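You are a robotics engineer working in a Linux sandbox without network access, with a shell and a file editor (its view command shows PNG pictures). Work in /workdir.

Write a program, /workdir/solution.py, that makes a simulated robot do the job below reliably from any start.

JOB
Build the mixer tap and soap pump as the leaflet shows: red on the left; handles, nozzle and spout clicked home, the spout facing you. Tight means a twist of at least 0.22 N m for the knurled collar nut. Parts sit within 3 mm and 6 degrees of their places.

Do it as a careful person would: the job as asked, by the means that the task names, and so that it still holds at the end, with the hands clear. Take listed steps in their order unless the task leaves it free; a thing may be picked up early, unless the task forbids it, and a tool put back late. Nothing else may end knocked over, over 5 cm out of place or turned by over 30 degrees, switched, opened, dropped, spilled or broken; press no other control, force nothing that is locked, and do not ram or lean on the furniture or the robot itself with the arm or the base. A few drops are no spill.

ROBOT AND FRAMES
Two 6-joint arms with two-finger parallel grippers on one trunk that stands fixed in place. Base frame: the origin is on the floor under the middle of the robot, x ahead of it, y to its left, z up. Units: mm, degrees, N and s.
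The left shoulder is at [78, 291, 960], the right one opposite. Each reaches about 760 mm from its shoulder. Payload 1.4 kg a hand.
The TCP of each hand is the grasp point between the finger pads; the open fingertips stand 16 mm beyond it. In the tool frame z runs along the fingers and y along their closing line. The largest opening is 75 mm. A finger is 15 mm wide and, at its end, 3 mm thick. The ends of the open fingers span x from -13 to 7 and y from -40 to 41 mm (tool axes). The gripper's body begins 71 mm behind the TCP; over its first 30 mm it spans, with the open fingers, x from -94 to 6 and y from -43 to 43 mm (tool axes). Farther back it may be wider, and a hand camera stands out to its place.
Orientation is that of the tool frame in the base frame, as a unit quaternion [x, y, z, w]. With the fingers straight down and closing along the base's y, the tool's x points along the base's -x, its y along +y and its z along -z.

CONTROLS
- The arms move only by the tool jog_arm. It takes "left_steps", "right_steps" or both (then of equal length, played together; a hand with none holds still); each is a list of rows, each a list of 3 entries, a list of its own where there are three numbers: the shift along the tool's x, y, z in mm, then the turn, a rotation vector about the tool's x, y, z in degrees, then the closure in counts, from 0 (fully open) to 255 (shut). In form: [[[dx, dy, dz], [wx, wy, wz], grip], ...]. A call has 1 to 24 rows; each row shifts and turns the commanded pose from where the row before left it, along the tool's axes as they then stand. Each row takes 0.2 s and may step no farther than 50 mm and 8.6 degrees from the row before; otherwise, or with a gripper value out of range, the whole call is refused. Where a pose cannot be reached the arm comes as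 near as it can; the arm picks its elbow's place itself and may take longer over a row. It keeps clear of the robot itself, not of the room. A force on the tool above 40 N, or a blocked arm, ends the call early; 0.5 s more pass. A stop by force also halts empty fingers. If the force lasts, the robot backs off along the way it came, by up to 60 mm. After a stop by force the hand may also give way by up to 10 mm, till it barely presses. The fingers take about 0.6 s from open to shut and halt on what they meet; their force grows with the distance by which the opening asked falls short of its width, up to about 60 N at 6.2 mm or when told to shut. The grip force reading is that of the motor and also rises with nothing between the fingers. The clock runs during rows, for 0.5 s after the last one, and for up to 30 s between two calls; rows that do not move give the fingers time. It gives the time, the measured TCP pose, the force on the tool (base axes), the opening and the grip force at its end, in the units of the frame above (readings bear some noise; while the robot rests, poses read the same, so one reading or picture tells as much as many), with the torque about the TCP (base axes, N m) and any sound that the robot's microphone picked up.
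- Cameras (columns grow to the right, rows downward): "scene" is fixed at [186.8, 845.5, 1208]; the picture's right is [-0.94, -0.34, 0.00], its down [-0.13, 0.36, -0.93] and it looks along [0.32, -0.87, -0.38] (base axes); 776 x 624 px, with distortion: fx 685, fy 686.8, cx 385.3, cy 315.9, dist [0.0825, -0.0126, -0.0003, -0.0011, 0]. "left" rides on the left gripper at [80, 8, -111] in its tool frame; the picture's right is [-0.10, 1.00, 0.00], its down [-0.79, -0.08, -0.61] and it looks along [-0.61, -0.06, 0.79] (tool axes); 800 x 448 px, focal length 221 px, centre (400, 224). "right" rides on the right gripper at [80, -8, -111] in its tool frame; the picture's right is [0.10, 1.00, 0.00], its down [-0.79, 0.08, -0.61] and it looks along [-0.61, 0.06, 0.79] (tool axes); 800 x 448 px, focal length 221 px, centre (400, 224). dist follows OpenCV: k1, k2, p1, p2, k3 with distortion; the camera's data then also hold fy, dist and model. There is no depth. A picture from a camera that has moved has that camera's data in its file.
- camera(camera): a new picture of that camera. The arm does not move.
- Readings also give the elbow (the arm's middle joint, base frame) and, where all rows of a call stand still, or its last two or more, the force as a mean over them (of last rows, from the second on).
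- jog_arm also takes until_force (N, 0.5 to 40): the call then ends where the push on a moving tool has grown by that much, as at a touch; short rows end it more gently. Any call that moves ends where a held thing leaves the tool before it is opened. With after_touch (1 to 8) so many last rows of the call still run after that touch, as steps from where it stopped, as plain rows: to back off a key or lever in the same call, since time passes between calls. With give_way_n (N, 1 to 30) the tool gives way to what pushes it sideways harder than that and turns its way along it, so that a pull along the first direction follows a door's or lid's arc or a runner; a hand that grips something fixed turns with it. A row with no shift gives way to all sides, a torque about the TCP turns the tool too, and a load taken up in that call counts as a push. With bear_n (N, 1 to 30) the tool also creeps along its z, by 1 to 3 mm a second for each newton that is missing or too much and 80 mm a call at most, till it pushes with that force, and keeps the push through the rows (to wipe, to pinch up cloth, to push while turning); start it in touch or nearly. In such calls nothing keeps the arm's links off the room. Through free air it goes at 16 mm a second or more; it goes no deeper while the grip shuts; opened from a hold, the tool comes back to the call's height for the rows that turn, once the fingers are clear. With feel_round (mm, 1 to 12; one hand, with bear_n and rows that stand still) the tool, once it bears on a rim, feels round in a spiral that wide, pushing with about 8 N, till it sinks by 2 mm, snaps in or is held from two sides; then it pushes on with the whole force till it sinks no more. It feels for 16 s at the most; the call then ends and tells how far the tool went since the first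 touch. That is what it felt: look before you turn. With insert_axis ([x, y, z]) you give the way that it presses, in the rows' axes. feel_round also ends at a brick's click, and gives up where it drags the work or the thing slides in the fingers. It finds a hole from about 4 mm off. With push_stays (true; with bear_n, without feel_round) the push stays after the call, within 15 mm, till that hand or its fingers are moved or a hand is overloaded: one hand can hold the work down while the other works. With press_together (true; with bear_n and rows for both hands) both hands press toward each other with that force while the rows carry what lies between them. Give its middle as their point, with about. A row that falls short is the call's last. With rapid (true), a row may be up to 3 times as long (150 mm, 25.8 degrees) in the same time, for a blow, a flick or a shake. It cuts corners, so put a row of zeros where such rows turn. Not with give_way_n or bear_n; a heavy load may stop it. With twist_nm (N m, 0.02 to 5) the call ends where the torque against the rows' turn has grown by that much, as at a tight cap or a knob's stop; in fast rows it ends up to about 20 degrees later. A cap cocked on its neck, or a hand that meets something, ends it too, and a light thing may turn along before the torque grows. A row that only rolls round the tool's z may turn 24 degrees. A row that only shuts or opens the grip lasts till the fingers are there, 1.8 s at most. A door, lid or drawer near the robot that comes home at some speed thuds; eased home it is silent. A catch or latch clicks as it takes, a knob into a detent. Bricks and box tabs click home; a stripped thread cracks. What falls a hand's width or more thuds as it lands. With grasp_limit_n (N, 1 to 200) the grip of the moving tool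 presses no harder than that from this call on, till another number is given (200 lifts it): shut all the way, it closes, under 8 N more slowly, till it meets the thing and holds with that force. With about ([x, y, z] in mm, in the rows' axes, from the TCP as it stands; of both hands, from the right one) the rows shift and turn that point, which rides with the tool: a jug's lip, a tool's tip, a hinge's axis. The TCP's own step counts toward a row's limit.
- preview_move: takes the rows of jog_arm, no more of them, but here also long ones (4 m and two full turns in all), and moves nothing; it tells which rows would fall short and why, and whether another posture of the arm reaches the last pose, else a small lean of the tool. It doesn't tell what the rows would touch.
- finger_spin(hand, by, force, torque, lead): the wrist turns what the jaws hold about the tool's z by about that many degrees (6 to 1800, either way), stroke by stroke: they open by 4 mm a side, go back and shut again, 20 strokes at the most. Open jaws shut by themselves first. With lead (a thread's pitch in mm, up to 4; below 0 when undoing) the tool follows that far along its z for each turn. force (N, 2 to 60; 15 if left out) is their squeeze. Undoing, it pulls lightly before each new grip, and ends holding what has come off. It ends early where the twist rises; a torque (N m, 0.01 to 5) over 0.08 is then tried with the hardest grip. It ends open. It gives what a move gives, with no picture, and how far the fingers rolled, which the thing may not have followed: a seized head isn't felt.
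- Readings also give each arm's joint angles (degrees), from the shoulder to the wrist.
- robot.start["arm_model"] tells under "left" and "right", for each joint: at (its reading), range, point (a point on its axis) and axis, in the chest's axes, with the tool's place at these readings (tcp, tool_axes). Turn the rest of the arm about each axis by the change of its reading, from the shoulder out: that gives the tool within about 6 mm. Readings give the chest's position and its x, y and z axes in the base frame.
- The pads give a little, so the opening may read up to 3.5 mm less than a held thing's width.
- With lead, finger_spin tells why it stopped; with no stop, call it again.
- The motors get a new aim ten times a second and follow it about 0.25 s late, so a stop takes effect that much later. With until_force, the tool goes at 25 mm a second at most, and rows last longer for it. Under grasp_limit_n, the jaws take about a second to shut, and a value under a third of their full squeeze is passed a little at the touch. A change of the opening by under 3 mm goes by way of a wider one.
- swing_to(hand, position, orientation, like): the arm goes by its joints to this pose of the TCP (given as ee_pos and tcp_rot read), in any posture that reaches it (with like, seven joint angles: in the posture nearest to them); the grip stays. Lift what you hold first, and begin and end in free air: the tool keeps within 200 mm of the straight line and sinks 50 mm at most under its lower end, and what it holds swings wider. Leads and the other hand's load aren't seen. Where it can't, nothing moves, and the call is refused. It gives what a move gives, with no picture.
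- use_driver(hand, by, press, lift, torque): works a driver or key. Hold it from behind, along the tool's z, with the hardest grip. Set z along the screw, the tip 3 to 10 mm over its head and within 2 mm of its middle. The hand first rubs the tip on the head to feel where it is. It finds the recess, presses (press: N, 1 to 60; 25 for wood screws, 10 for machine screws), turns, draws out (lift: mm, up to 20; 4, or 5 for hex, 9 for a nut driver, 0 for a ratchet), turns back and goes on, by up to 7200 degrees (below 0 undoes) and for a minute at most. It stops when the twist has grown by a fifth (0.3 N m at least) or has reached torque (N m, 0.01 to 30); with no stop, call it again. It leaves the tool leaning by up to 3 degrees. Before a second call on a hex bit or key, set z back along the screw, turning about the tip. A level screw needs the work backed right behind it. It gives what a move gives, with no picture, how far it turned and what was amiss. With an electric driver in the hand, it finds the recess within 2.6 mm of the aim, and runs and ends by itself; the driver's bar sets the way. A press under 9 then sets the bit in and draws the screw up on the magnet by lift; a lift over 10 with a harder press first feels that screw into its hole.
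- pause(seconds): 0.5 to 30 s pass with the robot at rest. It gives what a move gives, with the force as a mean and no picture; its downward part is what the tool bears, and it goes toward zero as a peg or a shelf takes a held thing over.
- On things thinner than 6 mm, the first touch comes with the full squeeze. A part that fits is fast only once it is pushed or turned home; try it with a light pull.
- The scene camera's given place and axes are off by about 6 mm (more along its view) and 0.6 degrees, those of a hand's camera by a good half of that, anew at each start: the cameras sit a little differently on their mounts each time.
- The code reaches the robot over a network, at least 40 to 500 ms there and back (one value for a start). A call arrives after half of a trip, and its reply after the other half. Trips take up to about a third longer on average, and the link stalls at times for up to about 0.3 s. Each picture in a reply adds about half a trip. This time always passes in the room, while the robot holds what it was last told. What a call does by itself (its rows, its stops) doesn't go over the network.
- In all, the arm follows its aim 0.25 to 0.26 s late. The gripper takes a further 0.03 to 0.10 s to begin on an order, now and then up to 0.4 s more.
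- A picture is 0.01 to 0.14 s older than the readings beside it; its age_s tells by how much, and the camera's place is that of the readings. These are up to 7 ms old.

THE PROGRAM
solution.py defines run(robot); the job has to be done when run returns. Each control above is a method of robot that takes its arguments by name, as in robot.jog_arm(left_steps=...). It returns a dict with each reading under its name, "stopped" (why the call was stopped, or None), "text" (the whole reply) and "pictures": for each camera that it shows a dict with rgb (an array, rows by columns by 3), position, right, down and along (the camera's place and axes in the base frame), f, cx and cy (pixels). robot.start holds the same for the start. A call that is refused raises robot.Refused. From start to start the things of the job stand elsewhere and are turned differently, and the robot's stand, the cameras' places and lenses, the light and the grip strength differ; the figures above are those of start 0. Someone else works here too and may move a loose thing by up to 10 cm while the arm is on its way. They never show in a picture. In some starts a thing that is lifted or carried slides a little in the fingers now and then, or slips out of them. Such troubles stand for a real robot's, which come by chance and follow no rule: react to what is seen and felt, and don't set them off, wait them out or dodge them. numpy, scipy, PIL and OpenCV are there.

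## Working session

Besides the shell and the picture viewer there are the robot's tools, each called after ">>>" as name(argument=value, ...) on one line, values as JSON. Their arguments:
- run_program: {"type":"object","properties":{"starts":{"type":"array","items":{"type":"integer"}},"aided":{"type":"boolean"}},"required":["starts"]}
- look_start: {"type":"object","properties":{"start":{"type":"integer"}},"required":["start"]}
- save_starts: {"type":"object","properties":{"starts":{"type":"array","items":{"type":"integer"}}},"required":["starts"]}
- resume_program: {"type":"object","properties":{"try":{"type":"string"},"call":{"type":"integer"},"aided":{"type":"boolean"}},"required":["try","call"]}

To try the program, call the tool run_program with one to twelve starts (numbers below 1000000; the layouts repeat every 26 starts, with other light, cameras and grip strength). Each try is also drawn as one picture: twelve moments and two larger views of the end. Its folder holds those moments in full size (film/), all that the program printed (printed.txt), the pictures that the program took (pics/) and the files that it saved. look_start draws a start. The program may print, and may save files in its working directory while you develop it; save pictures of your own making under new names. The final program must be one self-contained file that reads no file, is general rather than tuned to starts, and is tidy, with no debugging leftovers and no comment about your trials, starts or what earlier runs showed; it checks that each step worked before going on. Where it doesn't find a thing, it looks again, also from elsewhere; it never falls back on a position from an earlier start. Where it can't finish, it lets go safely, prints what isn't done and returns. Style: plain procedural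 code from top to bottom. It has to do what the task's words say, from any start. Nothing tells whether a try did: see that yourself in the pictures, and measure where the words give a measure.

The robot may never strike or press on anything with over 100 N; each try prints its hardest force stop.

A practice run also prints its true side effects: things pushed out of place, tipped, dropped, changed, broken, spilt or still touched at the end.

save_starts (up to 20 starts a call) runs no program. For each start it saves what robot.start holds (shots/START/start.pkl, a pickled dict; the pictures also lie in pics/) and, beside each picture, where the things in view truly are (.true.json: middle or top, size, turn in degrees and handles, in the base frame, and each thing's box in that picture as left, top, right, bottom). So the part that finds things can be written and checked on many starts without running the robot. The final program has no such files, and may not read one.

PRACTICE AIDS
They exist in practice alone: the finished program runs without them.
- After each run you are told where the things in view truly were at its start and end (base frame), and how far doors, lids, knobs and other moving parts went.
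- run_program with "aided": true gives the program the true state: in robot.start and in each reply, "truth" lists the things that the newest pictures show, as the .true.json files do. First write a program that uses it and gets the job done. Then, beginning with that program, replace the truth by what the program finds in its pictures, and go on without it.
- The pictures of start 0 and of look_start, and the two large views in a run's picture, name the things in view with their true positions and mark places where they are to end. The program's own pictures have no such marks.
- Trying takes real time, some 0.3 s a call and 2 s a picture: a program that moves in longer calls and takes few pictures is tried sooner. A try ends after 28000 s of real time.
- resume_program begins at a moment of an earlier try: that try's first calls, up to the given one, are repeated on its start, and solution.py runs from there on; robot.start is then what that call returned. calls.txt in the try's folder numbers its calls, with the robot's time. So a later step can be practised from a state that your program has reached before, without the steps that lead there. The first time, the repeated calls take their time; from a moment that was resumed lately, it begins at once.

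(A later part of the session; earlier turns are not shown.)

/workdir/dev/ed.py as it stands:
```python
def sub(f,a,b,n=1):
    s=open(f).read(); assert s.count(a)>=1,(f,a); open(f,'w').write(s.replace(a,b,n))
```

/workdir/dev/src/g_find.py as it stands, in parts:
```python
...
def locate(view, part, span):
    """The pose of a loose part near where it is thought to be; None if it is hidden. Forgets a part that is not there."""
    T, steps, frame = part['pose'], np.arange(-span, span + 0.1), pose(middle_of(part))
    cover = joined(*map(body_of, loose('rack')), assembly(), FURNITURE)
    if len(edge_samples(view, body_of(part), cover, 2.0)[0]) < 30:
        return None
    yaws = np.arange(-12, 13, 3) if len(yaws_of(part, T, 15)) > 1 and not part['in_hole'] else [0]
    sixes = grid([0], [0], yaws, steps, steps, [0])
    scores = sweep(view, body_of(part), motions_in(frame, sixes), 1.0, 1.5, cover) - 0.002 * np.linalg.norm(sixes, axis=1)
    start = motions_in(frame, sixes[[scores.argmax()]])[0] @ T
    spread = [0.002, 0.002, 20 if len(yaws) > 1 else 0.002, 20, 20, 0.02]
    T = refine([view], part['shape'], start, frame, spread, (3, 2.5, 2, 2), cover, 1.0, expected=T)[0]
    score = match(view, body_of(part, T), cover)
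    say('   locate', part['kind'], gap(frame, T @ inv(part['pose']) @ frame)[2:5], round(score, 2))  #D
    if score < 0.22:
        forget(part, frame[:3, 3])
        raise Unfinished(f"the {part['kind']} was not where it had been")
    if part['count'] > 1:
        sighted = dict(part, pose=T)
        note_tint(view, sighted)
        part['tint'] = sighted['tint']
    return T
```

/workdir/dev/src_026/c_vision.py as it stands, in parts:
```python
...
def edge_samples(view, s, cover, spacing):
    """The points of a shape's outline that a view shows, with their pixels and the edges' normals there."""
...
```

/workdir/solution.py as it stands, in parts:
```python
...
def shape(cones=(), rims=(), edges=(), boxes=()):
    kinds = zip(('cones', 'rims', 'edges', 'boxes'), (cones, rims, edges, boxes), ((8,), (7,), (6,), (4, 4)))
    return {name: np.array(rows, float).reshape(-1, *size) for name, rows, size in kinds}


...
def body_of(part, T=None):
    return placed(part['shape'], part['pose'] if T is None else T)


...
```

```bash
cd /workdir/dev; export OMP_NUM_THREADS=1; python3 - <<'E'
from ed import sub
f='src/g_find.py'
sub(f,"""    if len(edge_samples(view, body_of(part), cover, 2.0)[0]) < 30:
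        return None
""","""    shown, whole = [len(edge_samples(view, body_of(part), screen, 2.0)[0]) for screen in (cover, shape())]
    if shown < max(30, 0.3 * whole) and not part['in_hole'] or shown < 30:
        return None
""")
sub(f,"""    if score < 0.22:
""","""    if score < 0.22 and shown < 0.6 * whole and not part['in_hole']:
        return None
    if score < 0.22:
""")
E
cat src/c_vision.py src/e_calibrate.py; sh mk.sh; grep -n "^RESUME" /workdir/solution.py
```

```text
# ---------------------------------------------------------------- pictures

FOCAL, MIDDLE, SIZE = 221.1, np.array([399.5, 223.5]), np.array([800, 448])
# From red, green and blue to brightness and two colour differences.
TONES = np.array([[1 / 3, 1 / 3, 1 / 3], [2, -2, 0], [0, -1.5, 1.5]], np.float32)
cv2.setNumThreads(1)


def camera_pose(picture):
    u, _, v = np.linalg.svd(np.array([picture['right'], picture['down'], picture['along']], float).T)
    return pose(picture['position'], u @ v)


def project(camera, points):
    q = (points - camera[:3, 3]) @ camera[:3, :3]
    return q[..., :2] / np.maximum(q[..., 2:], 1) * FOCAL + MIDDLE


def pixel(image, uv):
    u, v = [np.clip(uv[..., i] + 0.5, 0, SIZE[i] - 1).astype(int) for i in (0, 1)]
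    return image[v, u]


def stencil(camera, clouds, margin=0):
    """A mask of the clouds' convex outlines, widened by a margin of pixels."""
    mask = np.zeros(SIZE[::-1], np.uint8)
    for cloud in clouds:
        if np.max((cloud - camera[:3, 3]) @ camera[:3, 2]) > 20:
            cv2.fillConvexPoly(mask, cv2.convexHull(np.round(project(camera, cloud)).astype(np.int32)), 1)
    return cv2.dilate(mask, np.ones((2 * margin + 1,) * 2)) > 0


def silhouette(camera, *clouds):
    """A mask of the clouds and of the picture's border."""
    return stencil(camera, clouds, 2) | np.pad(np.zeros(SIZE[::-1] - 8, bool), 4, constant_values=True)


def make_view(hand, picture, width):
    """A hand camera's picture with the camera's pose and a mask of the hand."""
    arm = STATE[hand]
    joints = inverse(inv(arm['stand']) @ camera_pose(picture) @ inv(arm['given_mount']))
    return dict(hand=hand, joints=joints, camera=true_pose(hand, joints) @ arm['mount'], other_arm=[],
                rgb=cv2.GaussianBlur(np.ascontiguousarray(picture['rgb'], np.uint8), (0, 0), 0.6),
                mask=silhouette(arm['mount'], BODY, *finger_clouds(1, width), *finger_clouds(-1, width)))


def masked(view, mask):
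    return dict({key: view[key] for key in view if isinstance(key, str)}, mask=mask)


def edge_maps(view, blur):
    """For each pixel, the cosine and sine of twice its edge's normal, times the edge's clearness (up to 127)."""
    if ('maps', blur) not in view:
        smooth = cv2.GaussianBlur(cv2.transform(view['rgb'].astype(np.float32), TONES), (0, 0), 0.8)
        gx, gy = cv2.Sobel(smooth, -1, 1, 0, scale=1 / 8), cv2.Sobel(smooth, -1, 0, 1, scale=1 / 8)
        xx, yy, xy = [cv2.transform(a * b, np.ones((1, 3))) for a, b in ((gx, gx), (gy, gy), (gx, gy))]
        maps = [cv2.GaussianBlur(127 * m / (xx + yy + 9) * ~view['mask'], (0, 0), blur) for m in (xx - yy, 2 * xy)]
        view['maps', blur] = np.round(np.dstack(maps)).astype(np.int8).reshape(-1, 2)
    return view['maps', blur]


def edge_samples(view, s, cover, spacing):
    """The points of a shape's outline that a view shows, with their pixels and the edges' normals there."""
    eye = view['camera'][:3, 3]
    points, directions = outline(s, eye, spacing)
    uv = project(view['camera'], points)
    run = project(view['camera'], points + 0.5 * directions) - uv
    keep = ~pixel(view['mask'], uv) & ((points - eye) @ view['camera'][:3, 2] > 20)
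    keep[keep] = ~hidden(points[keep], eye, joined(s, cover))
    return points[keep], uv[keep], unit(run[keep, ::-1] * [-1, 1])


def sweep(view, s, motions, blur, spacing=3.0, cover=shape()):
    """How well the shape's outline matches the picture after each of many rigid motions."""
    points, _, normals = edge_samples(view, s, cover, spacing)
    if len(points) < 5:
        return np.zeros(len(motions))
    across, down = normals.T
    ways = np.c_[across ** 2 - down ** 2, 2 * across * down].ravel().astype(np.float32) / (127 * len(points))
    lens = np.array([[FOCAL, 0, MIDDLE[0] + 0.5], [0, FOCAL, MIDDLE[1] + 0.5], [0, 0, 1]]) @ inv(view['camera'])[:3]
    points, maps, scores = np.c_[points, np.ones(len(points))].T.astype(np.float32), edge_maps(view, blur), []
    for chunk in np.array_split((lens @ motions).astype(np.float32), len(motions) * points.size // 80000 + 1):
        u, v, depth = chunk.swapaxes(0, 1) @ points
        u, v = [np.clip(w / np.maximum(depth, 1), 0, int(size) - 1).astype(np.int32) for w, size in zip((u, v), SIZE)]
        scores.append(maps.take(v * SIZE[0] + u, 0).reshape(len(chunk), len(ways)) @ ways)
    return np.concatenate(scores)


def match(view, s, cover=shape()):
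    """How well the shape's outline lies on the picture's edges: about 0 by chance, 1 at best."""
    return sweep(view, s, np.eye(4)[None], 0.5, 2.0, cover)[0]


def motions_in(frame, sixes):
    """Rigid motions from rows of three turns and three shifts in a frame."""
    motions = np.tile(np.eye(4), (len(sixes), 1, 1))
    motions[:, :3, :3], motions[:, :3, 3] = turn(sixes[:, :3]), sixes[:, 3:]
    return frame @ motions @ inv(frame)


def edges_near(view, uv, normals, window):
    """Offsets and weights of the picture's edges along each normal."""
    steps = np.arange(-window - 1, window + 1.01, 0.5)
    beside = np.array([-1.2, 0, 1.2])[:, None] * normals[:, None, None, ::-1] * [-1, 1]
    at = (uv[:, None, None] + steps[:, None, None] * normals[:, None, None] + beside).astype(np.float32)
    at = at.reshape(len(uv), -1, 2)
    colours = cv2.remap(view['rgb'], at[..., 0], at[..., 1], cv2.INTER_LINEAR, borderMode=cv2.BORDER_REPLICATE)
    tones = colours.reshape(len(uv), len(steps), 3, 3).mean(2) @ TONES.T
    change = np.linalg.norm(tones[:, 2:] - tones[:, :-2], axis=2)
    a, b, c = change[:, :-2], change[:, 1:-1], change[:, 2:]
    peak = (b > a) & (b >= c) & (b > 2.5)
    return steps[2:-2] + 0.25 * (a - c) / np.minimum(a - 2 * b + c, -1e-6) * peak, peak * b / (b + 8)


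def refine(views, model, T, frame, spread, windows=(4, 2.5, 2), cover=shape(), spacing=2.0, expected=None):
    """Fits a model's pose to the edges in the views.

    The pose may leave the expected one by about spread (three turns and three shifts in frame).
    Gives the pose, the share of the outline that was found, and the fit's information matrix.
    """
    expected = T if expected is None else expected
    prior = np.diag(0.6 / np.square(np.array(spread, float)))
    for window in windows:
        found, s = [], placed(model, T)
        for view in views:
            points, uv, normals = edge_samples(view, s, cover, spacing)
            if len(points):
                q = apply(inv(view['camera']), points)
                slope = FOCAL * np.c_[normals / q[:, 2:], -np.sum(normals * q[:, :2], 1) / q[:, 2] ** 2]
                slope = slope @ view['camera'][:3, :3].T @ frame[:3, :3]
                found.append((np.c_[np.radians(np.cross(apply(inv(frame), points), slope)), slope],
                              *edges_near(view, uv, normals, window)))
        if sum(len(f[0]) for f in found) < 12:
            return T, 0.0, prior
        jacobian, offsets, weights = [np.vstack(rows) for rows in zip(*found)]
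        so_far, step = gap(np.eye(4), inv(frame) @ T @ inv(expected) @ frame), np.zeros(6)
        for sigma in np.geomspace(window / 2, max(0.6, window / 5), 8):
            misses = offsets - (jacobian @ step)[:, None]
            shares = weights * np.exp(-0.5 * (misses / sigma) ** 2)
            shares /= shares.sum(1, keepdims=True) + 0.15
            information = (jacobian * shares.sum(1, keepdims=True)).T @ jacobian + prior
            step += np.linalg.solve(information, jacobian.T @ np.sum(shares * misses, 1) - prior @ (so_far + step))
        T = frame @ nudge(step) @ inv(frame) @ T
    return T, shares.sum(1).mean(), information


# ---------------------------------------------------------------- calibration

# How far the six joint readings, the arm's foot and the tool's frame may be off.
ERROR_SPREAD = np.array([1, 2, 2, 4, 3, 3, 3, 3, 6, 60, 60, 60, 0.4, 0.4, 0.4, 1, 1, 1.0])
PLAY = np.array([0.12, 0.12, 0.12, 0.6, 0.6, 0.6])


def set_up(robot):
    STATE.clear()
    STATE.update(robot=robot, reply=robot.start, built=[], loose=[], sounds=[], hint=np.zeros(3), grips={},
                 unknown=shape(), shaken=[], chance=np.random.default_rng(0))
    for hand, side in SIDE.items():
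        stand = pose(np.array(robot.start['chest position']) + [60, 300 * side, 0])
        axes = dict(right=[-0.0973 * side, 0.9952, 0], down=[-0.7871, -0.0771 * side, -0.612],
                    along=[-0.6091, -0.0594 * side, 0.7909], position=[80.28, 7.8 * side, -110.55])
        STATE[hand] = dict(stand=stand, foot=stand, errors=np.zeros(18), sightings=[], grip=0, load=None,
                           given_mount=camera_pose(axes), mount=camera_pose(axes), command=read_pose(robot.start, hand))


def find_mount(hand, views):
    """Finds where the hand's camera really sits from the fingers' outline in its pictures."""
    arm = STATE[hand]
    given, bare = arm['given_mount'], silhouette(np.eye(4))
    views = [dict(rgb=view['rgb'], camera=given, mask=bare) for view in views]
    fingers, span = finger_shape(hand, 75), np.arange(-15, 15.1, 1.2)
    motions = motions_in(np.eye(4), grid([0], [0], [0], span, span[4:-4], span))
    start = motions[np.argmax(sum(sweep(view, fingers, motions, 1.5) for view in views))]
    T, score, _ = refine(views, fingers, start, given, [0.5] * 3 + [6] * 3, (4, 3, 2, 2), expected=np.eye(4))
    say('mount', hand, gap(given, inv(T) @ given), round(score, 2))  #D
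    if score < 0.55:
        raise Unfinished(f'the {hand} camera does not show its fingers')
    arm['mount'] = inv(T) @ given


def assembly():
    return joined(TAP, *map(body_of, STATE['built']))


def sight_tap(view, cover=shape(), rough=False):
    """Corrects a view's camera pose by the tap's outline and keeps it as a sighting. Tells if that worked."""
    tap, span = assembly(), np.arange(-6, 6.1)
    if rough:
        motions = motions_in(view['camera'], grid(*[1.15 * span] * 3, [0], [0], [0]))
        T = motions[np.argmax(sweep(view, tap, motions, 2, 8))]
        T, _, information = refine([view], tap, T, view['camera'], [6] * 3 + [20] * 3, (10, 7, 5, 3, 2, 2), cover, 3.0)
    else:
        motions = motions_in(view['camera'], grid([0], [0], [0], *[1.5 * span] * 3))
        T = motions[np.argmax(sweep(view, tap, motions, 1.5, 4, cover))]
        T, _, information = refine([view], tap, T, view['camera'], [1.5] * 3 + [6] * 3, (5, 3, 2, 2), cover, 3.0, np.eye(4))
    score = match(dict(view, camera=inv(T) @ view['camera']), tap, cover)
    say('   tap', view['hand'], gap(view['camera'], inv(T) @ view['camera']), round(score, 2))  #D
    if score < 0.35:
        return False
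    view['camera'] = inv(T) @ view['camera']
    doubt = 4 * np.linalg.inv(information) + np.diag(PLAY ** 2)
    STATE[view['hand']]['sightings'].append((view['joints'], view['camera'], np.linalg.inv(np.linalg.cholesky(doubt))))
    return True


def fit_errors(hand):
    """Fits the errors of the arm's readings to all its sightings of the tap."""
    arm = STATE[hand]

    def misses(errors):
        return np.concatenate([weight @ gap(camera, true_pose(hand, joints, errors) @ arm['mount'])
                               for joints, camera, weight in arm['sightings']] + [errors / ERROR_SPREAD])

    arm['errors'] = least_squares(misses, arm['errors'], loss='soft_l1', f_scale=2, x_scale=ERROR_SPREAD,
                                  max_nfev=12).x


def search_tap(view):
    """The tap's pose in a view whose camera pose is in the robot's base frame, or None."""
    found = []
    edge_maps(view, 3)
    for x, y, z in grid([480, 600], [-140, 0, 140], [775, 800, 825]):
        middle, span = pose((x, y, z)), np.arange(-72, 73, 6)
        motions = motions_in(middle, grid([0], [0], np.arange(-16, 17, 4), span, span, [0]))
        seen = dict(view, camera=inv(middle) @ view['camera'])
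        scores = sweep(seen, TAP, inv(middle) @ motions @ middle, 3, 12)
        found.append((scores.max(), motions[scores.argmax()] @ middle))
    best, best_score = None, 0.4
    edge_maps(view, 0.5)
    for _, T in sorted(found, key=lambda f: -f[0])[:6]:
        seen = dict(view, camera=inv(T) @ view['camera'])
        fix = refine([seen], TAP, np.eye(4), np.eye(4), [5] * 3 + [25] * 3, (12, 9, 7, 5, 4, 3, 2, 2), spacing=3.0)[0]
        seen['camera'] = inv(T @ fix) @ view['camera']
        score = match(seen, TAP) * np.all(np.abs(project(seen['camera'], grid([0], [-200, 110], [0])) - MIDDLE) < MIDDLE)
        say(round(score, 2), end=' ')  #D
        if score > best_score:
            best, best_score = T @ fix, score
    say('search', view['hand'], None if best is None else gap(np.eye(4), best), round(best_score, 2))  #D
    return best


def home(hand):
    return STATE[hand]['foot'] @ pose((190, 70 * SIDE[hand], 50), aim(20 * SIDE[hand], 15))


def calibrate(hand):
    """Finds the tap, then looks at it from several postures to learn the errors of the arm's readings. Gives the views."""
    arm, side = STATE[hand], SIDE[hand]
    for x, y, z, heading in ((400, 100, 1030, -15), (400, 0, 1030, 0), (380, 220, 1040, -35), (430, -80, 1030, -15)):
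        move(hand, pose((x, y * side, z), aim(heading * side, 25)), grip=0, still=2)
        view = look(hand)
        tap = search_tap(view)
        if tap is not None:
            break
    else:
        raise Unfinished('the tap was not found')
    seen_from = inv(tap) @ view['camera']
    arm['foot'] = inv(pose(tap[:3, 3], turn(Z * heading_of(tap[:3, 0])))) @ arm['stand']
    view['camera'], views = seen_from, [view]
    sight_tap(view)
    fit_errors(hand)
    for x, y, z, heading, tilt, lean in CALIBRATION_POSES:
        T = pose((x, y * side, z), aim(heading * side, tilt) @ turn(X * lean * side))
        if reachable(hand, T):
            move(hand, T, still=2)
            views.append(look(hand))
            if sight_tap(views[-1], rough=len(arm['sightings']) < 4):
                fit_errors(hand)
    if len(arm['sightings']) < 5:
        raise Unfinished(f'the {hand} camera lost sight of the tap')
    find_mount(hand, views[::2])
    fit_errors(hand)
    say('errors', hand, arm['errors'])  #D
    move(hand, shifted(commanded(hand), Z * 70 - X * 110))
    move(hand, home(hand))
    return [dict(masked(view, silhouette(arm['mount'], BODY, *finger_clouds(1, 75), *finger_clouds(-1, 75))),
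                 camera=true_pose(hand, view['joints']) @ arm['mount']) for view in views]


CALIBRATION_POSES = ((-70, 70, 170, -15, 35, 0), (-40, 0, 150, 15, 40, 0), (-40, 140, 160, -70, 30, 0),
                     (-130, 60, 140, -10, 10, 0), (-150, 200, 130, -45, 25, 15), (-10, 260, 200, -65, 45, -15),
                     (-150, -60, 170, 25, 30, -10), (-30, 75, 130, -25, 35, 0))
1845:RESUME = ''  #D
```

>>> run_program(starts=[34,43,26,28,31,27,29,37,33,38], aided=true)

```text
start 34: the program ran to its end; ended at 1773 s after 876 calls; force stops 0; side effects: none; picture: runs/027_start34/film.png
truly, at the start (base frame, mm): red tap cartridge middle [427.0, 213.0, 755.0], turned -115.0 degrees; valve shroud middle [567.0, 222.0, 742.0], turned -127.0 degrees; blue tap cartridge middle [403.0, 168.0, 755.0], turned -93.0 degrees; valve shroud middle [486.0, 187.0, 742.0], turned -92.0 degrees; spout bush middle [332.0, -392.0, 747.0], turned -88.0 degrees; spout trim ring middle [432.0, -426.0, 736.0], turned -91.0 degrees; soap pump flange middle [370.0, -275.0, 760.0], turned -90.0 degrees; soap pump middle [440.0, -275.0, 778.0], turned -90.0 degrees; knurled collar nut middle [406.0, 298.0, 737.0], turned -92.0 degrees; red cross handle middle [695.0, 264.0, 744.0], turned -69.0 degrees; knurled collar nut middle [338.0, 139.0, 737.0], turned -108.0 degrees; blue cross handle middle [626.0, 64.0, 744.0], turned -66.0 degrees; swivel spout middle [559.0, -313.0, 842.0], turned 50.0 degrees; soap nozzle middle [550.0, -422.0, 742.0], turned 73.0 degrees
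truly, at the end (base frame, mm): valve shroud middle [541.0, 90.0, 857.0], turned -137.0 degrees; valve shroud middle [541.0, -60.0, 857.0], turned -102.0 degrees; spout trim ring middle [541.0, 15.0, 863.0], turned -42.0 degrees; soap pump flange middle [541.0, -155.0, 795.0], turned -81.0 degrees; soap pump middle [541.0, -155.0, 805.0], turned -81.0 degrees; red cross handle middle [541.0, 90.0, 885.0], turned -90.0 degrees; blue cross handle middle [541.0, -60.0, 885.0], turned -90.0 degrees; swivel spout middle [486.0, 14.0, 937.0], turned -89.0 degrees; soap nozzle middle [520.0, -154.0, 846.0], turned -91.0 degrees; concrete sample middle [380.0, -575.0, 738.0], turned -87.0 degrees; oak sample middle [490.0, -575.0, 738.0], turned -94.0 degrees
The mixer tap and the soap pump are built.

start 43: the program ran to its end; ended at 1675 s after 864 calls; force stops 0; side effects: none; picture: runs/027_start43/film.png
truly, at the start (base frame, mm): red tap cartridge middle [472.0, 364.0, 755.0], turned -95.0 degrees; valve shroud middle [512.0, 295.0, 742.0], turned -81.0 degrees; blue tap cartridge middle [337.0, 216.0, 755.0], turned -117.0 degrees; valve shroud middle [412.0, 100.0, 742.0], turned -70.0 degrees; spout bush middle [356.0, -360.0, 747.0], turned -102.0 degrees; spout trim ring middle [419.0, -410.0, 736.0], turned -90.0 degrees; soap pump flange middle [370.0, -275.0, 760.0], turned -90.0 degrees; soap pump middle [440.0, -275.0, 778.0], turned -90.0 degrees; knurled collar nut middle [418.0, 281.0, 737.0], turned -85.0 degrees; red cross handle middle [622.0, 322.0, 744.0], turned -68.0 degrees; knurled collar nut middle [339.0, 105.0, 737.0], turned -83.0 degrees; swivel spout middle [559.0, -313.0, 842.0], turned 50.0 degrees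; soap nozzle middle [512.0, -425.0, 742.0], turned 57.0 degrees
truly, at the end (base frame, mm): valve shroud middle [541.0, -60.0, 857.0], turned -141.0 degrees; valve shroud middle [541.0, 89.0, 857.0], turned -61.0 degrees; spout trim ring middle [540.0, 14.0, 863.0], turned -39.0 degrees; soap pump flange middle [541.0, -155.0, 795.0], turned -81.0 degrees; soap pump middle [542.0, -155.0, 805.0], turned -81.0 degrees; red cross handle middle [541.0, 90.0, 885.0], turned -90.0 degrees; blue cross handle middle [540.0, -60.0, 885.0], turned -90.0 degrees; swivel spout middle [486.0, 14.0, 937.0], turned -89.0 degrees; soap nozzle middle [520.0, -155.0, 846.0], turned -90.0 degrees; concrete sample middle [380.0, -575.0, 738.0], turned -87.0 degrees; oak sample middle [490.0, -575.0, 738.0], turned -94.0 degrees
truly, parts that move: brown mailer left lid wing turns from 90 (shut) to 0 (open) degrees: 0 at the start, 0 to 0 on the way, 0 at the end
The mixer tap and the soap pump are built.

start 26: the program ran to its end; ended at 1833 s after 858 calls; force stops 0; side effects: none; picture: runs/027_start26/film.png
truly, at the start (base frame, mm): red tap cartridge middle [468.0, 380.0, 755.0], turned -70.0 degrees; valve shroud middle [600.0, 255.0, 742.0], turned -60.0 degrees; blue tap cartridge middle [424.0, 201.0, 755.0], turned -74.0 degrees; valve shroud middle [519.0, 246.0, 742.0], turned -111.0 degrees; spout bush middle [395.0, -346.0, 747.0], turned -61.0 degrees; spout trim ring middle [410.0, -409.0, 736.0], turned -80.0 degrees; soap pump flange middle [370.0, -275.0, 760.0], turned -90.0 degrees; soap pump middle [440.0, -275.0, 778.0], turned -90.0 degrees; knurled collar nut middle [408.0, 322.0, 737.0], turned -112.0 degrees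; red cross handle middle [708.0, 268.0, 744.0], turned -38.0 degrees; knurled collar nut middle [392.0, 103.0, 737.0], turned -87.0 degrees; blue cross handle middle [646.0, 99.0, 744.0], turned -62.0 degrees; swivel spout middle [559.0, -313.0, 842.0], turned 50.0 degrees; soap nozzle middle [489.0, -408.0, 742.0], turned 82.0 degrees
truly, at the end (base frame, mm): valve shroud middle [540.0, 90.0, 857.0], turned -70.0 degrees; valve shroud middle [541.0, -60.0, 857.0], turned -142.0 degrees; spout trim ring middle [540.0, 15.0, 863.0], turned -30.0 degrees; soap pump flange middle [541.0, -155.0, 795.0], turned -80.0 degrees; soap pump middle [542.0, -154.0, 805.0], turned -80.0 degrees; red cross handle middle [540.0, 90.0, 885.0], turned 0.0 degrees; blue cross handle middle [541.0, -60.0, 885.0], turned -89.0 degrees; swivel spout middle [486.0, 14.0, 937.0], turned -89.0 degrees; soap nozzle middle [520.0, -154.0, 846.0], turned -90.0 degrees; concrete sample middle [380.0, -575.0, 738.0], turned -87.0 degrees; oak sample middle [490.0, -575.0, 738.0], turned -94.0 degrees
The mixer tap and the soap pump are built.

start 28: the program ran to its end; ended at 353 s after 157 calls; force stops 0; side effects: none; picture: runs/027_start28/film.png
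truly, at the start (base frame, mm): red tap cartridge middle [323.0, 335.0, 755.0], turned -100.0 degrees; valve shroud middle [476.0, 306.0, 742.0], turned -81.0 degrees; blue tap cartridge middle [326.0, 124.0, 755.0], turned -108.0 degrees; valve shroud middle [397.0, 96.0, 742.0], turned -117.0 degrees; spout bush middle [336.0, -360.0, 747.0], turned -112.0 degrees; spout trim ring middle [410.0, -395.0, 736.0], turned -81.0 degrees; soap pump flange middle [370.0, -275.0, 760.0], turned -90.0 degrees; soap pump middle [440.0, -275.0, 778.0], turned -90.0 degrees; knurled collar nut middle [405.0, 327.0, 737.0], turned -94.0 degrees; red cross handle middle [599.0, 306.0, 744.0], turned -78.0 degrees; knurled collar nut middle [412.0, 230.0, 737.0], turned -108.0 degrees; blue cross handle middle [641.0, 104.0, 744.0], turned -33.0 degrees; swivel spout middle [559.0, -313.0, 842.0], turned 50.0 degrees; soap nozzle middle [513.0, -394.0, 742.0], turned 80.0 degrees
truly, at the end (base frame, mm): red tap cartridge middle [323.0, 335.0, 755.0], turned -100.0 degrees; valve shroud middle [476.0, 306.0, 742.0], turned -81.0 degrees; blue tap cartridge middle [326.0, 124.0, 755.0], turned -108.0 degrees; valve shroud middle [397.0, 96.0, 742.0], turned -117.0 degrees; spout bush middle [336.0, -360.0, 747.0], turned -112.0 degrees; spout trim ring middle [410.0, -395.0, 736.0], turned -81.0 degrees; soap pump flange middle [370.0, -275.0, 760.0], turned -90.0 degrees; soap pump middle [440.0, -275.0, 778.0], turned -90.0 degrees; knurled collar nut middle [405.0, 327.0, 737.0], turned -94.0 degrees; red cross handle middle [599.0, 306.0, 744.0], turned -78.0 degrees; knurled collar nut middle [412.0, 230.0, 737.0], turned -108.0 degrees; blue cross handle middle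 [351.0, -22.0, 744.0], turned -44.0 degrees; swivel spout middle [559.0, -313.0, 842.0], turned 50.0 degrees; soap nozzle middle [513.0, -394.0, 742.0], turned 80.0 degrees; concrete sample middle [380.0, -575.0, 738.0], turned -87.0 degrees; oak sample middle [490.0, -575.0, 738.0], turned -94.0 degrees
Stopped: the left arm was stopped on its way. Not done: soap pump flange, spout bush, red cartridge, blue cartridge, left collar nut, right collar nut, trim ring, left shroud, right shroud, soap pump, soap nozzle, red handle, blue handle, spout

start 31: the program ran to its end; ended at 1503 s after 756 calls; force stops 0; side effects: none; picture: runs/027_start31/film.png
truly, at the start (base frame, mm): red tap cartridge middle [359.0, 297.0, 755.0], turned -107.0 degrees; valve shroud middle [562.0, 340.0, 742.0], turned -67.0 degrees; blue tap cartridge middle [406.0, 125.0, 755.0], turned -89.0 degrees; valve shroud middle [509.0, 166.0, 742.0], turned -84.0 degrees; spout bush middle [330.0, -388.0, 747.0], turned -106.0 degrees; spout trim ring middle [411.0, -406.0, 736.0], turned -103.0 degrees; soap pump flange middle [370.0, -275.0, 760.0], turned -90.0 degrees; soap pump middle [440.0, -275.0, 778.0], turned -90.0 degrees; knurled collar nut middle [423.0, 318.0, 737.0], turned -101.0 degrees; red cross handle middle [709.0, 282.0, 744.0], turned -62.0 degrees; knurled collar nut middle [425.0, 203.0, 737.0], turned -93.0 degrees; swivel spout middle [559.0, -313.0, 842.0], turned 50.0 degrees; soap nozzle middle [543.0, -416.0, 742.0], turned 83.0 degrees
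truly, at the end (base frame, mm): valve shroud middle [541.0, 90.0, 857.0], turned -96.0 degrees; valve shroud middle [541.0, -60.0, 857.0], turned -44.0 degrees; spout trim ring middle [541.0, 15.0, 863.0], turned -63.0 degrees; soap pump flange middle [541.0, -155.0, 795.0], turned -82.0 degrees; soap pump middle [541.0, -155.0, 805.0], turned -80.0 degrees; red cross handle middle [541.0, 90.0, 885.0], turned -91.0 degrees; blue cross handle middle [540.0, -60.0, 885.0], turned -90.0 degrees; swivel spout middle [486.0, 15.0, 937.0], turned -90.0 degrees; soap nozzle middle [520.0, -154.0, 846.0], turned -92.0 degrees; concrete sample middle [380.0, -575.0, 738.0], turned -87.0 degrees; oak sample middle [490.0, -575.0, 738.0], turned -94.0 degrees
truly, parts that move: brown mailer left lid wing turns from 90 (shut) to 0 (open) degrees: 0 at the start, 0 to 0 on the way, 0 at the end; brown mailer left inner wall turns from 90 (shut) to 0 (open) degrees: 0 at the start, 0 to 0 on the way, 0 at the end
The mixer tap and the soap pump are built.

start 27: the program ran to its end; ended at 1455 s after 806 calls; force stops 0; side effects: none; picture: runs/027_start27/film.png
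truly, at the start (base frame, mm): red tap cartridge middle [349.0, 291.0, 755.0], turned -107.0 degrees; valve shroud middle [487.0, 321.0, 742.0], turned -93.0 degrees; blue tap cartridge middle [366.0, 188.0, 755.0], turned -111.0 degrees; valve shroud middle [467.0, 206.0, 742.0], turned -58.0 degrees; spout bush middle [342.0, -366.0, 747.0], turned -103.0 degrees; spout trim ring middle [429.0, -385.0, 736.0], turned -67.0 degrees; soap pump flange middle [370.0, -275.0, 760.0], turned -90.0 degrees; soap pump middle [440.0, -275.0, 778.0], turned -90.0 degrees; knurled collar nut middle [417.0, 296.0, 737.0], turned -95.0 degrees; red cross handle middle [683.0, 277.0, 744.0], turned -77.0 degrees; knurled collar nut middle [412.0, 107.0, 737.0], turned -69.0 degrees; blue cross handle middle [624.0, 174.0, 744.0], turned -36.0 degrees; swivel spout middle [559.0, -313.0, 842.0], turned 50.0 degrees; soap nozzle middle [568.0, -437.0, 742.0], turned 107.0 degrees
truly, at the end (base frame, mm): valve shroud middle [541.0, 90.0, 857.0], turned -123.0 degrees; valve shroud middle [541.0, -61.0, 857.0], turned -80.0 degrees; spout trim ring middle [541.0, 15.0, 863.0], turned -17.0 degrees; soap pump flange middle [540.0, -155.0, 795.0], turned -81.0 degrees; soap pump middle [541.0, -155.0, 805.0], turned -81.0 degrees; red cross handle middle [540.0, 90.0, 885.0], turned -92.0 degrees; blue cross handle middle [541.0, -60.0, 885.0], turned -90.0 degrees; swivel spout middle [486.0, 16.0, 937.0], turned -91.0 degrees; soap nozzle middle [519.0, -156.0, 846.0], turned -89.0 degrees; concrete sample middle [380.0, -575.0, 738.0], turned -87.0 degrees; oak sample middle [490.0, -575.0, 738.0], turned -94.0 degrees; brown mailer left inner wall middle [465.0, -701.0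, 731.0], turned to 0.0 degrees (shut 90.0, open 0.0)
truly, parts that move: brown mailer left inner wall turns from 90 (shut) to 0 (open) degrees: 0 at the start, 0 to 0 on the way, 0 at the end
The mixer tap and the soap pump are built.

start 29: the program ran to its end; ended at 1745 s after 851 calls; force stops 0; side effects: none; picture: runs/027_start29/film.png
truly, at the start (base frame, mm): red tap cartridge middle [344.0, 313.0, 755.0], turned -74.0 degrees; valve shroud middle [523.0, 310.0, 742.0], turned -95.0 degrees; blue tap cartridge middle [386.0, 145.0, 755.0], turned -93.0 degrees; valve shroud middle [489.0, 192.0, 742.0], turned -83.0 degrees; spout bush middle [367.0, -376.0, 747.0], turned -72.0 degrees; spout trim ring middle [438.0, -380.0, 736.0], turned -95.0 degrees; soap pump flange middle [370.0, -275.0, 760.0], turned -90.0 degrees; soap pump middle [440.0, -275.0, 778.0], turned -90.0 degrees; knurled collar nut middle [411.0, 340.0, 737.0], turned -77.0 degrees; red cross handle middle [633.0, 315.0, 744.0], turned -63.0 degrees; knurled collar nut middle [416.0, 211.0, 737.0], turned -106.0 degrees; swivel spout middle [559.0, -313.0, 842.0], turned 50.0 degrees; soap nozzle middle [585.0, -425.0, 742.0], turned 67.0 degrees
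truly, at the end (base frame, mm): valve shroud middle [540.0, 90.0, 857.0], turned -115.0 degrees; valve shroud middle [540.0, -60.0, 857.0], turned -93.0 degrees; spout trim ring middle [541.0, 15.0, 863.0], turned -35.0 degrees; soap pump flange middle [541.0, -155.0, 795.0], turned -81.0 degrees; soap pump middle [541.0, -155.0, 805.0], turned -82.0 degrees; red cross handle middle [541.0, 90.0, 885.0], turned -90.0 degrees; blue cross handle middle [541.0, -60.0, 885.0], turned -90.0 degrees; swivel spout middle [486.0, 14.0, 937.0], turned -89.0 degrees; soap nozzle middle [520.0, -155.0, 846.0], turned -90.0 degrees; concrete sample middle [380.0, -575.0, 738.0], turned -87.0 degrees; oak sample middle [490.0, -575.0, 738.0], turned -94.0 degrees
truly, parts that move: brown mailer left inner wall turns from 90 (shut) to 0 (open) degrees: 0 at the start, 0 to 0 on the way, 0 at the end
The mixer tap and the soap pump are built.

start 37: the program ran to its end; ended at 647 s after 311 calls; force stops 0; side effects: none; picture: runs/027_start37/film.png
truly, at the start (base frame, mm): red tap cartridge middle [417.0, 112.0, 755.0], turned -66.0 degrees; valve shroud middle [531.0, 230.0, 742.0], turned -78.0 degrees; blue tap cartridge middle [380.0, 172.0, 755.0], turned -123.0 degrees; valve shroud middle [514.0, 77.0, 742.0], turned -63.0 degrees; spout bush middle [354.0, -497.0, 747.0], turned -100.0 degrees; spout trim ring middle [419.0, -472.0, 736.0], turned -89.0 degrees; soap pump flange middle [370.0, -375.0, 760.0], turned -90.0 degrees; soap pump middle [440.0, -375.0, 778.0], turned -90.0 degrees; knurled collar nut middle [417.0, 238.0, 737.0], turned -91.0 degrees; red cross handle middle [645.0, 228.0, 744.0], turned -48.0 degrees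; knurled collar nut middle [403.0, 13.0, 737.0], turned -103.0 degrees; swivel spout middle [559.0, -413.0, 842.0], turned 50.0 degrees; soap nozzle middle [530.0, -508.0, 742.0], turned 96.0 degrees
truly, at the end (base frame, mm): red tap cartridge middle [541.0, -10.0, 856.0], turned -84.0 degrees; valve shroud middle [531.0, 230.0, 742.0], turned -78.0 degrees; blue tap cartridge middle [541.0, -160.0, 856.0], turned -163.0 degrees; valve shroud middle [514.0, 77.0, 742.0], turned -63.0 degrees; spout bush middle [540.0, -85.0, 848.0], turned -53.0 degrees; spout trim ring middle [419.0, -472.0, 736.0], turned -89.0 degrees; soap pump flange middle [541.0, -255.0, 795.0], turned -69.0 degrees; soap pump middle [440.0, -375.0, 778.0], turned -90.0 degrees; knurled collar nut middle [540.0, -10.0, 855.0], turned -176.0 degrees; red cross handle middle [645.0, 228.0, 744.0], turned -48.0 degrees; knurled collar nut middle [403.0, 13.0, 737.0], turned -103.0 degrees; blue cross handle middle [634.0, 95.0, 744.0], turned -43.0 degrees; swivel spout middle [559.0, -413.0, 842.0], turned 50.0 degrees; soap nozzle middle [530.0, -508.0, 742.0], turned 96.0 degrees; leaflet middle [771.0, -110.0, 943.0], turned -90.0 degrees; concrete sample middle [380.0, -675.0, 738.0], turned -87.0 degrees
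Stopped: the nut is not on its thread. Not done: left collar nut, right collar nut, trim ring, left shroud, right shroud, soap pump, soap nozzle, red handle, blue handle, spout

start 33: the program ran to its end; ended at 1530 s after 839 calls; force stops 0; side effects: none; picture: runs/027_start33/film.png
truly, at the start (base frame, mm): red tap cartridge middle [396.0, 209.0, 755.0], turned -108.0 degrees; valve shroud middle [571.0, 337.0, 742.0], turned -64.0 degrees; blue tap cartridge middle [340.0, 134.0, 755.0], turned -61.0 degrees; valve shroud middle [490.0, 176.0, 742.0], turned -91.0 degrees; spout bush middle [410.0, -358.0, 747.0], turned -63.0 degrees; spout trim ring middle [428.0, -425.0, 736.0], turned -74.0 degrees; soap pump flange middle [370.0, -275.0, 760.0], turned -90.0 degrees; soap pump middle [440.0, -275.0, 778.0], turned -90.0 degrees; knurled collar nut middle [426.0, 281.0, 737.0], turned -103.0 degrees; red cross handle middle [676.0, 327.0, 744.0], turned -37.0 degrees; knurled collar nut middle [410.0, 143.0, 737.0], turned -82.0 degrees; blue cross handle middle [588.0, 212.0, 744.0], turned -39.0 degrees; swivel spout middle [559.0, -313.0, 842.0], turned 50.0 degrees; soap nozzle middle [588.0, -408.0, 742.0], turned 65.0 degrees
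truly, at the end (base frame, mm): valve shroud middle [541.0, 89.0, 857.0], turned -85.0 degrees; valve shroud middle [541.0, -61.0, 857.0], turned -91.0 degrees; spout trim ring middle [541.0, 15.0, 863.0], turned -24.0 degrees; soap pump flange middle [541.0, -154.0, 795.0], turned -81.0 degrees; soap pump middle [541.0, -154.0, 805.0], turned -71.0 degrees; red cross handle middle [540.0, 90.0, 885.0], turned 0.0 degrees; blue cross handle middle [541.0, -60.0, 885.0], turned -90.0 degrees; swivel spout middle [486.0, 14.0, 937.0], turned -89.0 degrees; soap nozzle middle [520.0, -154.0, 845.0], turned -90.0 degrees; concrete sample middle [380.0, -575.0, 738.0], turned -87.0 degrees; oak sample middle [490.0, -575.0, 738.0], turned -94.0 degrees
The mixer tap and the soap pump are built.

start 38: the program ran to its end; ended at 1449 s after 832 calls; force stops 0; side effects: none; picture: runs/027_start38/film.png
truly, at the start (base frame, mm): red tap cartridge middle [372.0, 226.0, 755.0], turned -58.0 degrees; valve shroud middle [501.0, 184.0, 742.0], turned -120.0 degrees; blue tap cartridge middle [360.0, 15.0, 755.0], turned -112.0 degrees; valve shroud middle [498.0, 75.0, 742.0], turned -103.0 degrees; spout bush middle [359.0, -476.0, 747.0], turned -97.0 degrees; spout trim ring middle [422.0, -468.0, 736.0], turned -103.0 degrees; soap pump flange middle [370.0, -375.0, 760.0], turned -90.0 degrees; soap pump middle [440.0, -375.0, 778.0], turned -90.0 degrees; knurled collar nut middle [538.0, 265.0, 737.0], turned -78.0 degrees; red cross handle middle [667.0, 224.0, 744.0], turned -25.0 degrees; knurled collar nut middle [417.0, 155.0, 737.0], turned -98.0 degrees; swivel spout middle [559.0, -413.0, 842.0], turned 50.0 degrees; soap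 nozzle middle [499.0, -535.0, 742.0], turned 94.0 degrees
truly, at the end (base frame, mm): valve shroud middle [541.0, -11.0, 857.0], turned -131.0 degrees; valve shroud middle [541.0, -160.0, 857.0], turned -88.0 degrees; spout trim ring middle [541.0, -85.0, 863.0], turned -63.0 degrees; soap pump flange middle [541.0, -255.0, 795.0], turned -61.0 degrees; soap pump middle [541.0, -255.0, 805.0], turned -70.0 degrees; red cross handle middle [540.0, -10.0, 885.0], turned 0.0 degrees; blue cross handle middle [541.0, -160.0, 885.0], turned -90.0 degrees; swivel spout middle [486.0, -86.0, 937.0], turned -89.0 degrees; soap nozzle middle [520.0, -254.0, 846.0], turned -92.0 degrees; concrete sample middle [380.0, -675.0, 738.0], turned -87.0 degrees
truly, parts that move: brown mailer left inner wall turns from 90 (shut) to 0 (open) degrees: 0 at the start, 0 to 0 on the way, 0 at the end; brown mailer left back ear turns from 90 (shut) to 0 (open) degrees: 0 at the start, 0 to 0 on the way, 0 at the end
The mixer tap and the soap pump are built.
```

```bash
cd /workdir/dev; cp -r src src_027; cp main.py main_027.py; for r in /workdir/runs/027_*; do echo "== $r"; grep -E "^(MISHAP|FAILED|DRAG|STRAIGHTEN|   push|   TWIST)|pop|crack|thud" $r/log.txt | cut -c1-150 | sed 's/ lag.*w / /'; done; grep -A60 "^PLAN blue handle" /workdir/runs/027_start28/log.txt | tail -32 | cut -c1-260
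```

```text
== /workdir/runs/027_start26
DRAG blue handle [107.64  81.45 -65.  ]
   push left -173.5 [ 95.  -1.  29.  17. -47.  39.  -3.] [14.  7.  7.  7.  6.  6. 13.] [4.]
   TWIST 1440 0.56
   TWIST 1380 0.56
MISHAP the right camera cannot get a side view 712
STRAIGHTEN 2 0.0
== /workdir/runs/027_start27
   TWIST 1440 0.57
   TWIST 1440 0.58
== /workdir/runs/027_start28
DRAG blue handle [102.26  84.76 -65.  ]
   push left -178.4 [97. -5. 21. 20. -5. 30.  2.] [14.  8.  8.  8.  8.  7. 14.] [3.]
DRAG blue handle [100.91 105.78 -65.  ]
   push left -187.9 [107.  -1.  27.  13. -70.  29. -13.] [14.  7.  7.  7.  7.  9. 13.] [3.]
MISHAP the left arm was stopped on its way 148
MISHAP the left arm was stopped on its way 149
MISHAP the left arm was stopped on its way 150
MISHAP the left arm was stopped on its way 151
MISHAP the left arm was stopped on its way 152
MISHAP the left arm was stopped on its way 153
MISHAP the left arm was stopped on its way 154
MISHAP the left arm was stopped on its way 155
FAILED the left arm was stopped on its way 
== /workdir/runs/027_start29
   TWIST 1440 0.72
   TWIST 1440 0.58
MISHAP the ring was not where it had been 434
== /workdir/runs/027_start31
   TWIST 1440 0.53
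   TWIST 1440 0.6
== /workdir/runs/027_start33
   TWIST 1440 0.67
   TWIST 1440 0.52
MISHAP the nozzle was not where it had been 557
MISHAP the right arm was stopped on its way 575
MISHAP the left arm was stopped on its way 695
MISHAP the left arm was stopped on its way 719
STRAIGHTEN 2 -2.5
== /workdir/runs/027_start34
DRAG blue handle [ 86.2   44.76 -65.  ]
   push left -153.5 [ 74.   2.  21.  20. -12.  32.   7.] [ 2. -3. -3. -4. -3. -1.  5.] [3.]
DRAG blue handle [ 88.92  66.23 -65.  ]
   push left -163.8 [76. -4. 21. 21. 11. 27. 20.] [ 6.  1.  1.  1.  2.  6. 13.] [3.]
DRAG blue handle [ 94.76  89.59 -65.  ]
   push left -175.5 [ 91.  -2.  23.  21. -58.  30.  -9.] [ 7.  4.  4.  4.  4.  6. 10.] [4.]
   TWIST 1440 0.51
   TWIST 1380 0.64
== /workdir/runs/027_start37
FAILED the nut is not on its thread 
== /workdir/runs/027_start38
   TWIST 1430 0.52
   TWIST 1440 0.59
== /workdir/runs/027_start43
MISHAP the cartridge slipped out of the fingers 154
   TWIST 1440 0.59
MISHAP the right arm was stopped on its way 367
   TWIST 1440 0.67
MISHAP the right camera cannot get a side view 513
PLAN soap pump flange right True [-171.66 -289.73  -57.01] -> [   0.  -170.   -22.6] hold 0 tilt 30 headings [-10, 20] lean 0
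   travel [-310.87  359.46  200.05] (10, array([44., 44.]), np.float64(44.0), np.float64(200.0))
  149 l 342.4 [-274.8  209.2  108.9] h-12 t30.9 lag [  44.2 -165.8   73.3] F [0.0, 0.5, -0.4] M [-0.03, 0.01, -0.01] w 24.9 0.1   left hand out of reach, approached as far as the arm can: row 1 (row 1: the arm would meet the robot's body; short by 21.0 mm and 
MISHAP the left arm was stopped on its way 149
PLAN soap pump flange right True [-171.66 -289.73  -57.01] -> [   0.  -170.   -22.6] hold 0 tilt 30 headings [30, 20] lean 0
   travel [-310.87  359.46  200.05] (10, array([44., 44.]), np.float64(44.0), np.float64(200.0))
  150 l 343.8 [-274.8  209.2  108.9] h-12 t30.9 lag [  44.2 -165.8   73.3] F [-0.1, 0.0, -0.2] M [0.01, 0.0, -0.02] w 24.9 0.1   left hand out of reach, approached as far as the arm can: row 1 (row 1: the arm would meet the robot's body; short by 20.0 mm and 4
MISHAP the left arm was stopped on its way 150
PLAN soap pump flange right True [-171.66 -289.73  -57.01] -> [   0.  -170.   -22.6] hold 0 tilt 30 headings [20, 20] lean 0
   travel [-310.87  359.46  200.05] (10, array([44., 44.]), np.float64(44.0), np.float64(200.0))
  151 l 345.3 [-274.8  209.2  109. ] h-12 t30.9 lag [  44.2 -165.8   73.2] F [0.0, 0.0, -0.2] M [-0.02, 0.0, 0.01] w 24.9 0.1   left hand out of reach, approached as far as the arm can: row 1 (row 1: the arm would meet the robot's body; short by 20.0 mm and 4.
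MISHAP the left arm was stopped on its way 151
PLAN soap pump flange right True [-171.66 -289.73  -57.01] -> [   0.  -170.   -22.6] hold 0 tilt 35 headings [0, 20] lean 0
   travel [-310.87  359.46  200.05] (10, array([44., 44.]), np.float64(44.0), np.float64(200.0))
  152 l 346.8 [-274.7  209.1  109. ] h-12 t30.9 lag [  44.1 -165.9   73.2] F [0.7, 0.5, -0.5] M [0.01, -0.02, 0.0] w 24.9 0.0   left hand out of reach, approached as far as the arm can: row 1 (row 1: the arm would meet the robot's body; short by 21.0 mm and 4.
MISHAP the left arm was stopped on its way 152
PLAN soap pump flange right True [-171.66 -289.73  -57.01] -> [   0.  -170.   -22.6] hold 0 tilt 30 headings [10, 20] lean 0
   travel [-310.87  359.46  200.05] (10, array([44., 44.]), np.float64(44.0), np.float64(200.0))
  153 l 348.1 [-274.7  209.1  109.1] h-12 t30.9 lag [  44.1 -165.9   73.1] F [-1.0, 0.9, 0.1] M [-0.01, -0.02, -0.01] w 24.9 0.0   left hand out of reach, approached as far as the arm can: row 1 (row 1: the arm would meet the robot's body; short by 21.0 mm and
MISHAP the left arm was stopped on its way 153
PLAN soap pump flange right True [-171.66 -289.73  -57.01] -> [   0.  -170.   -22.6] hold 0 tilt 30 headings [0, 20] lean 0
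   travel [-310.87  359.46  200.05] (10, array([44., 44.]), np.float64(44.0), np.float64(200.0))
  154 l 349.4 [-274.7  209.1  109.1] h-12 t30.9 lag [  44.1 -165.9   73.1] F [-0.8, 0.5, -0.1] M [-0.03, -0.01, -0.02] w 24.9 0.0   left hand out of reach, approached as far as the arm can: row 1 (row 1: the arm would meet the robot's body; short by 21.0 mm an
MISHAP the left arm was stopped on its way 154
PLAN soap pump flange right True [-171.66 -289.73  -57.01] -> [   0.  -170.   -22.6] hold 0 tilt 30 headings [30, 20] lean 0
   travel [-310.87  359.46  200.05] (10, array([44., 44.]), np.float64(44.0), np.float64(200.0))
  155 l 350.8 [-274.7  209.1  109.1] h-12 t30.9 lag [  44.1 -165.9   73.1] F [-0.6, 0.6, 0.0] M [0.04, -0.01, 0.0] w 24.9 0.2   left hand out of reach, approached as far as the arm can: row 1 (row 1: the arm would meet the robot's body; short by 21.0 mm and 4.
MISHAP the left arm was stopped on its way 155
FAILED the left arm was stopped on its way 
   travel [-310.87  359.46  200.05] (10, array([44., 44.]), np.float64(44.0), np.float64(200.0))
  156 l 351.9 [-274.7  209.1  109.2] h-12 t30.9 lag [  44.1 -165.9   73. ] F [0.5, 1.2, -0.1] M [-0.02, -0.03, 0.0] w 24.9 0.1   left hand out of reach, approached as far as the arm can: row 1 (row 1: the arm would meet the robot's body; short by 20.0 mm and 4
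  157 l 353.1 [-274.  210.  168.] h-12 t30.8 lag [0.2 1.1 1.2] F [0.0, 0.4, -0.2] M [0.03, -0.05, -0.01] w 24.9 0.1   
```

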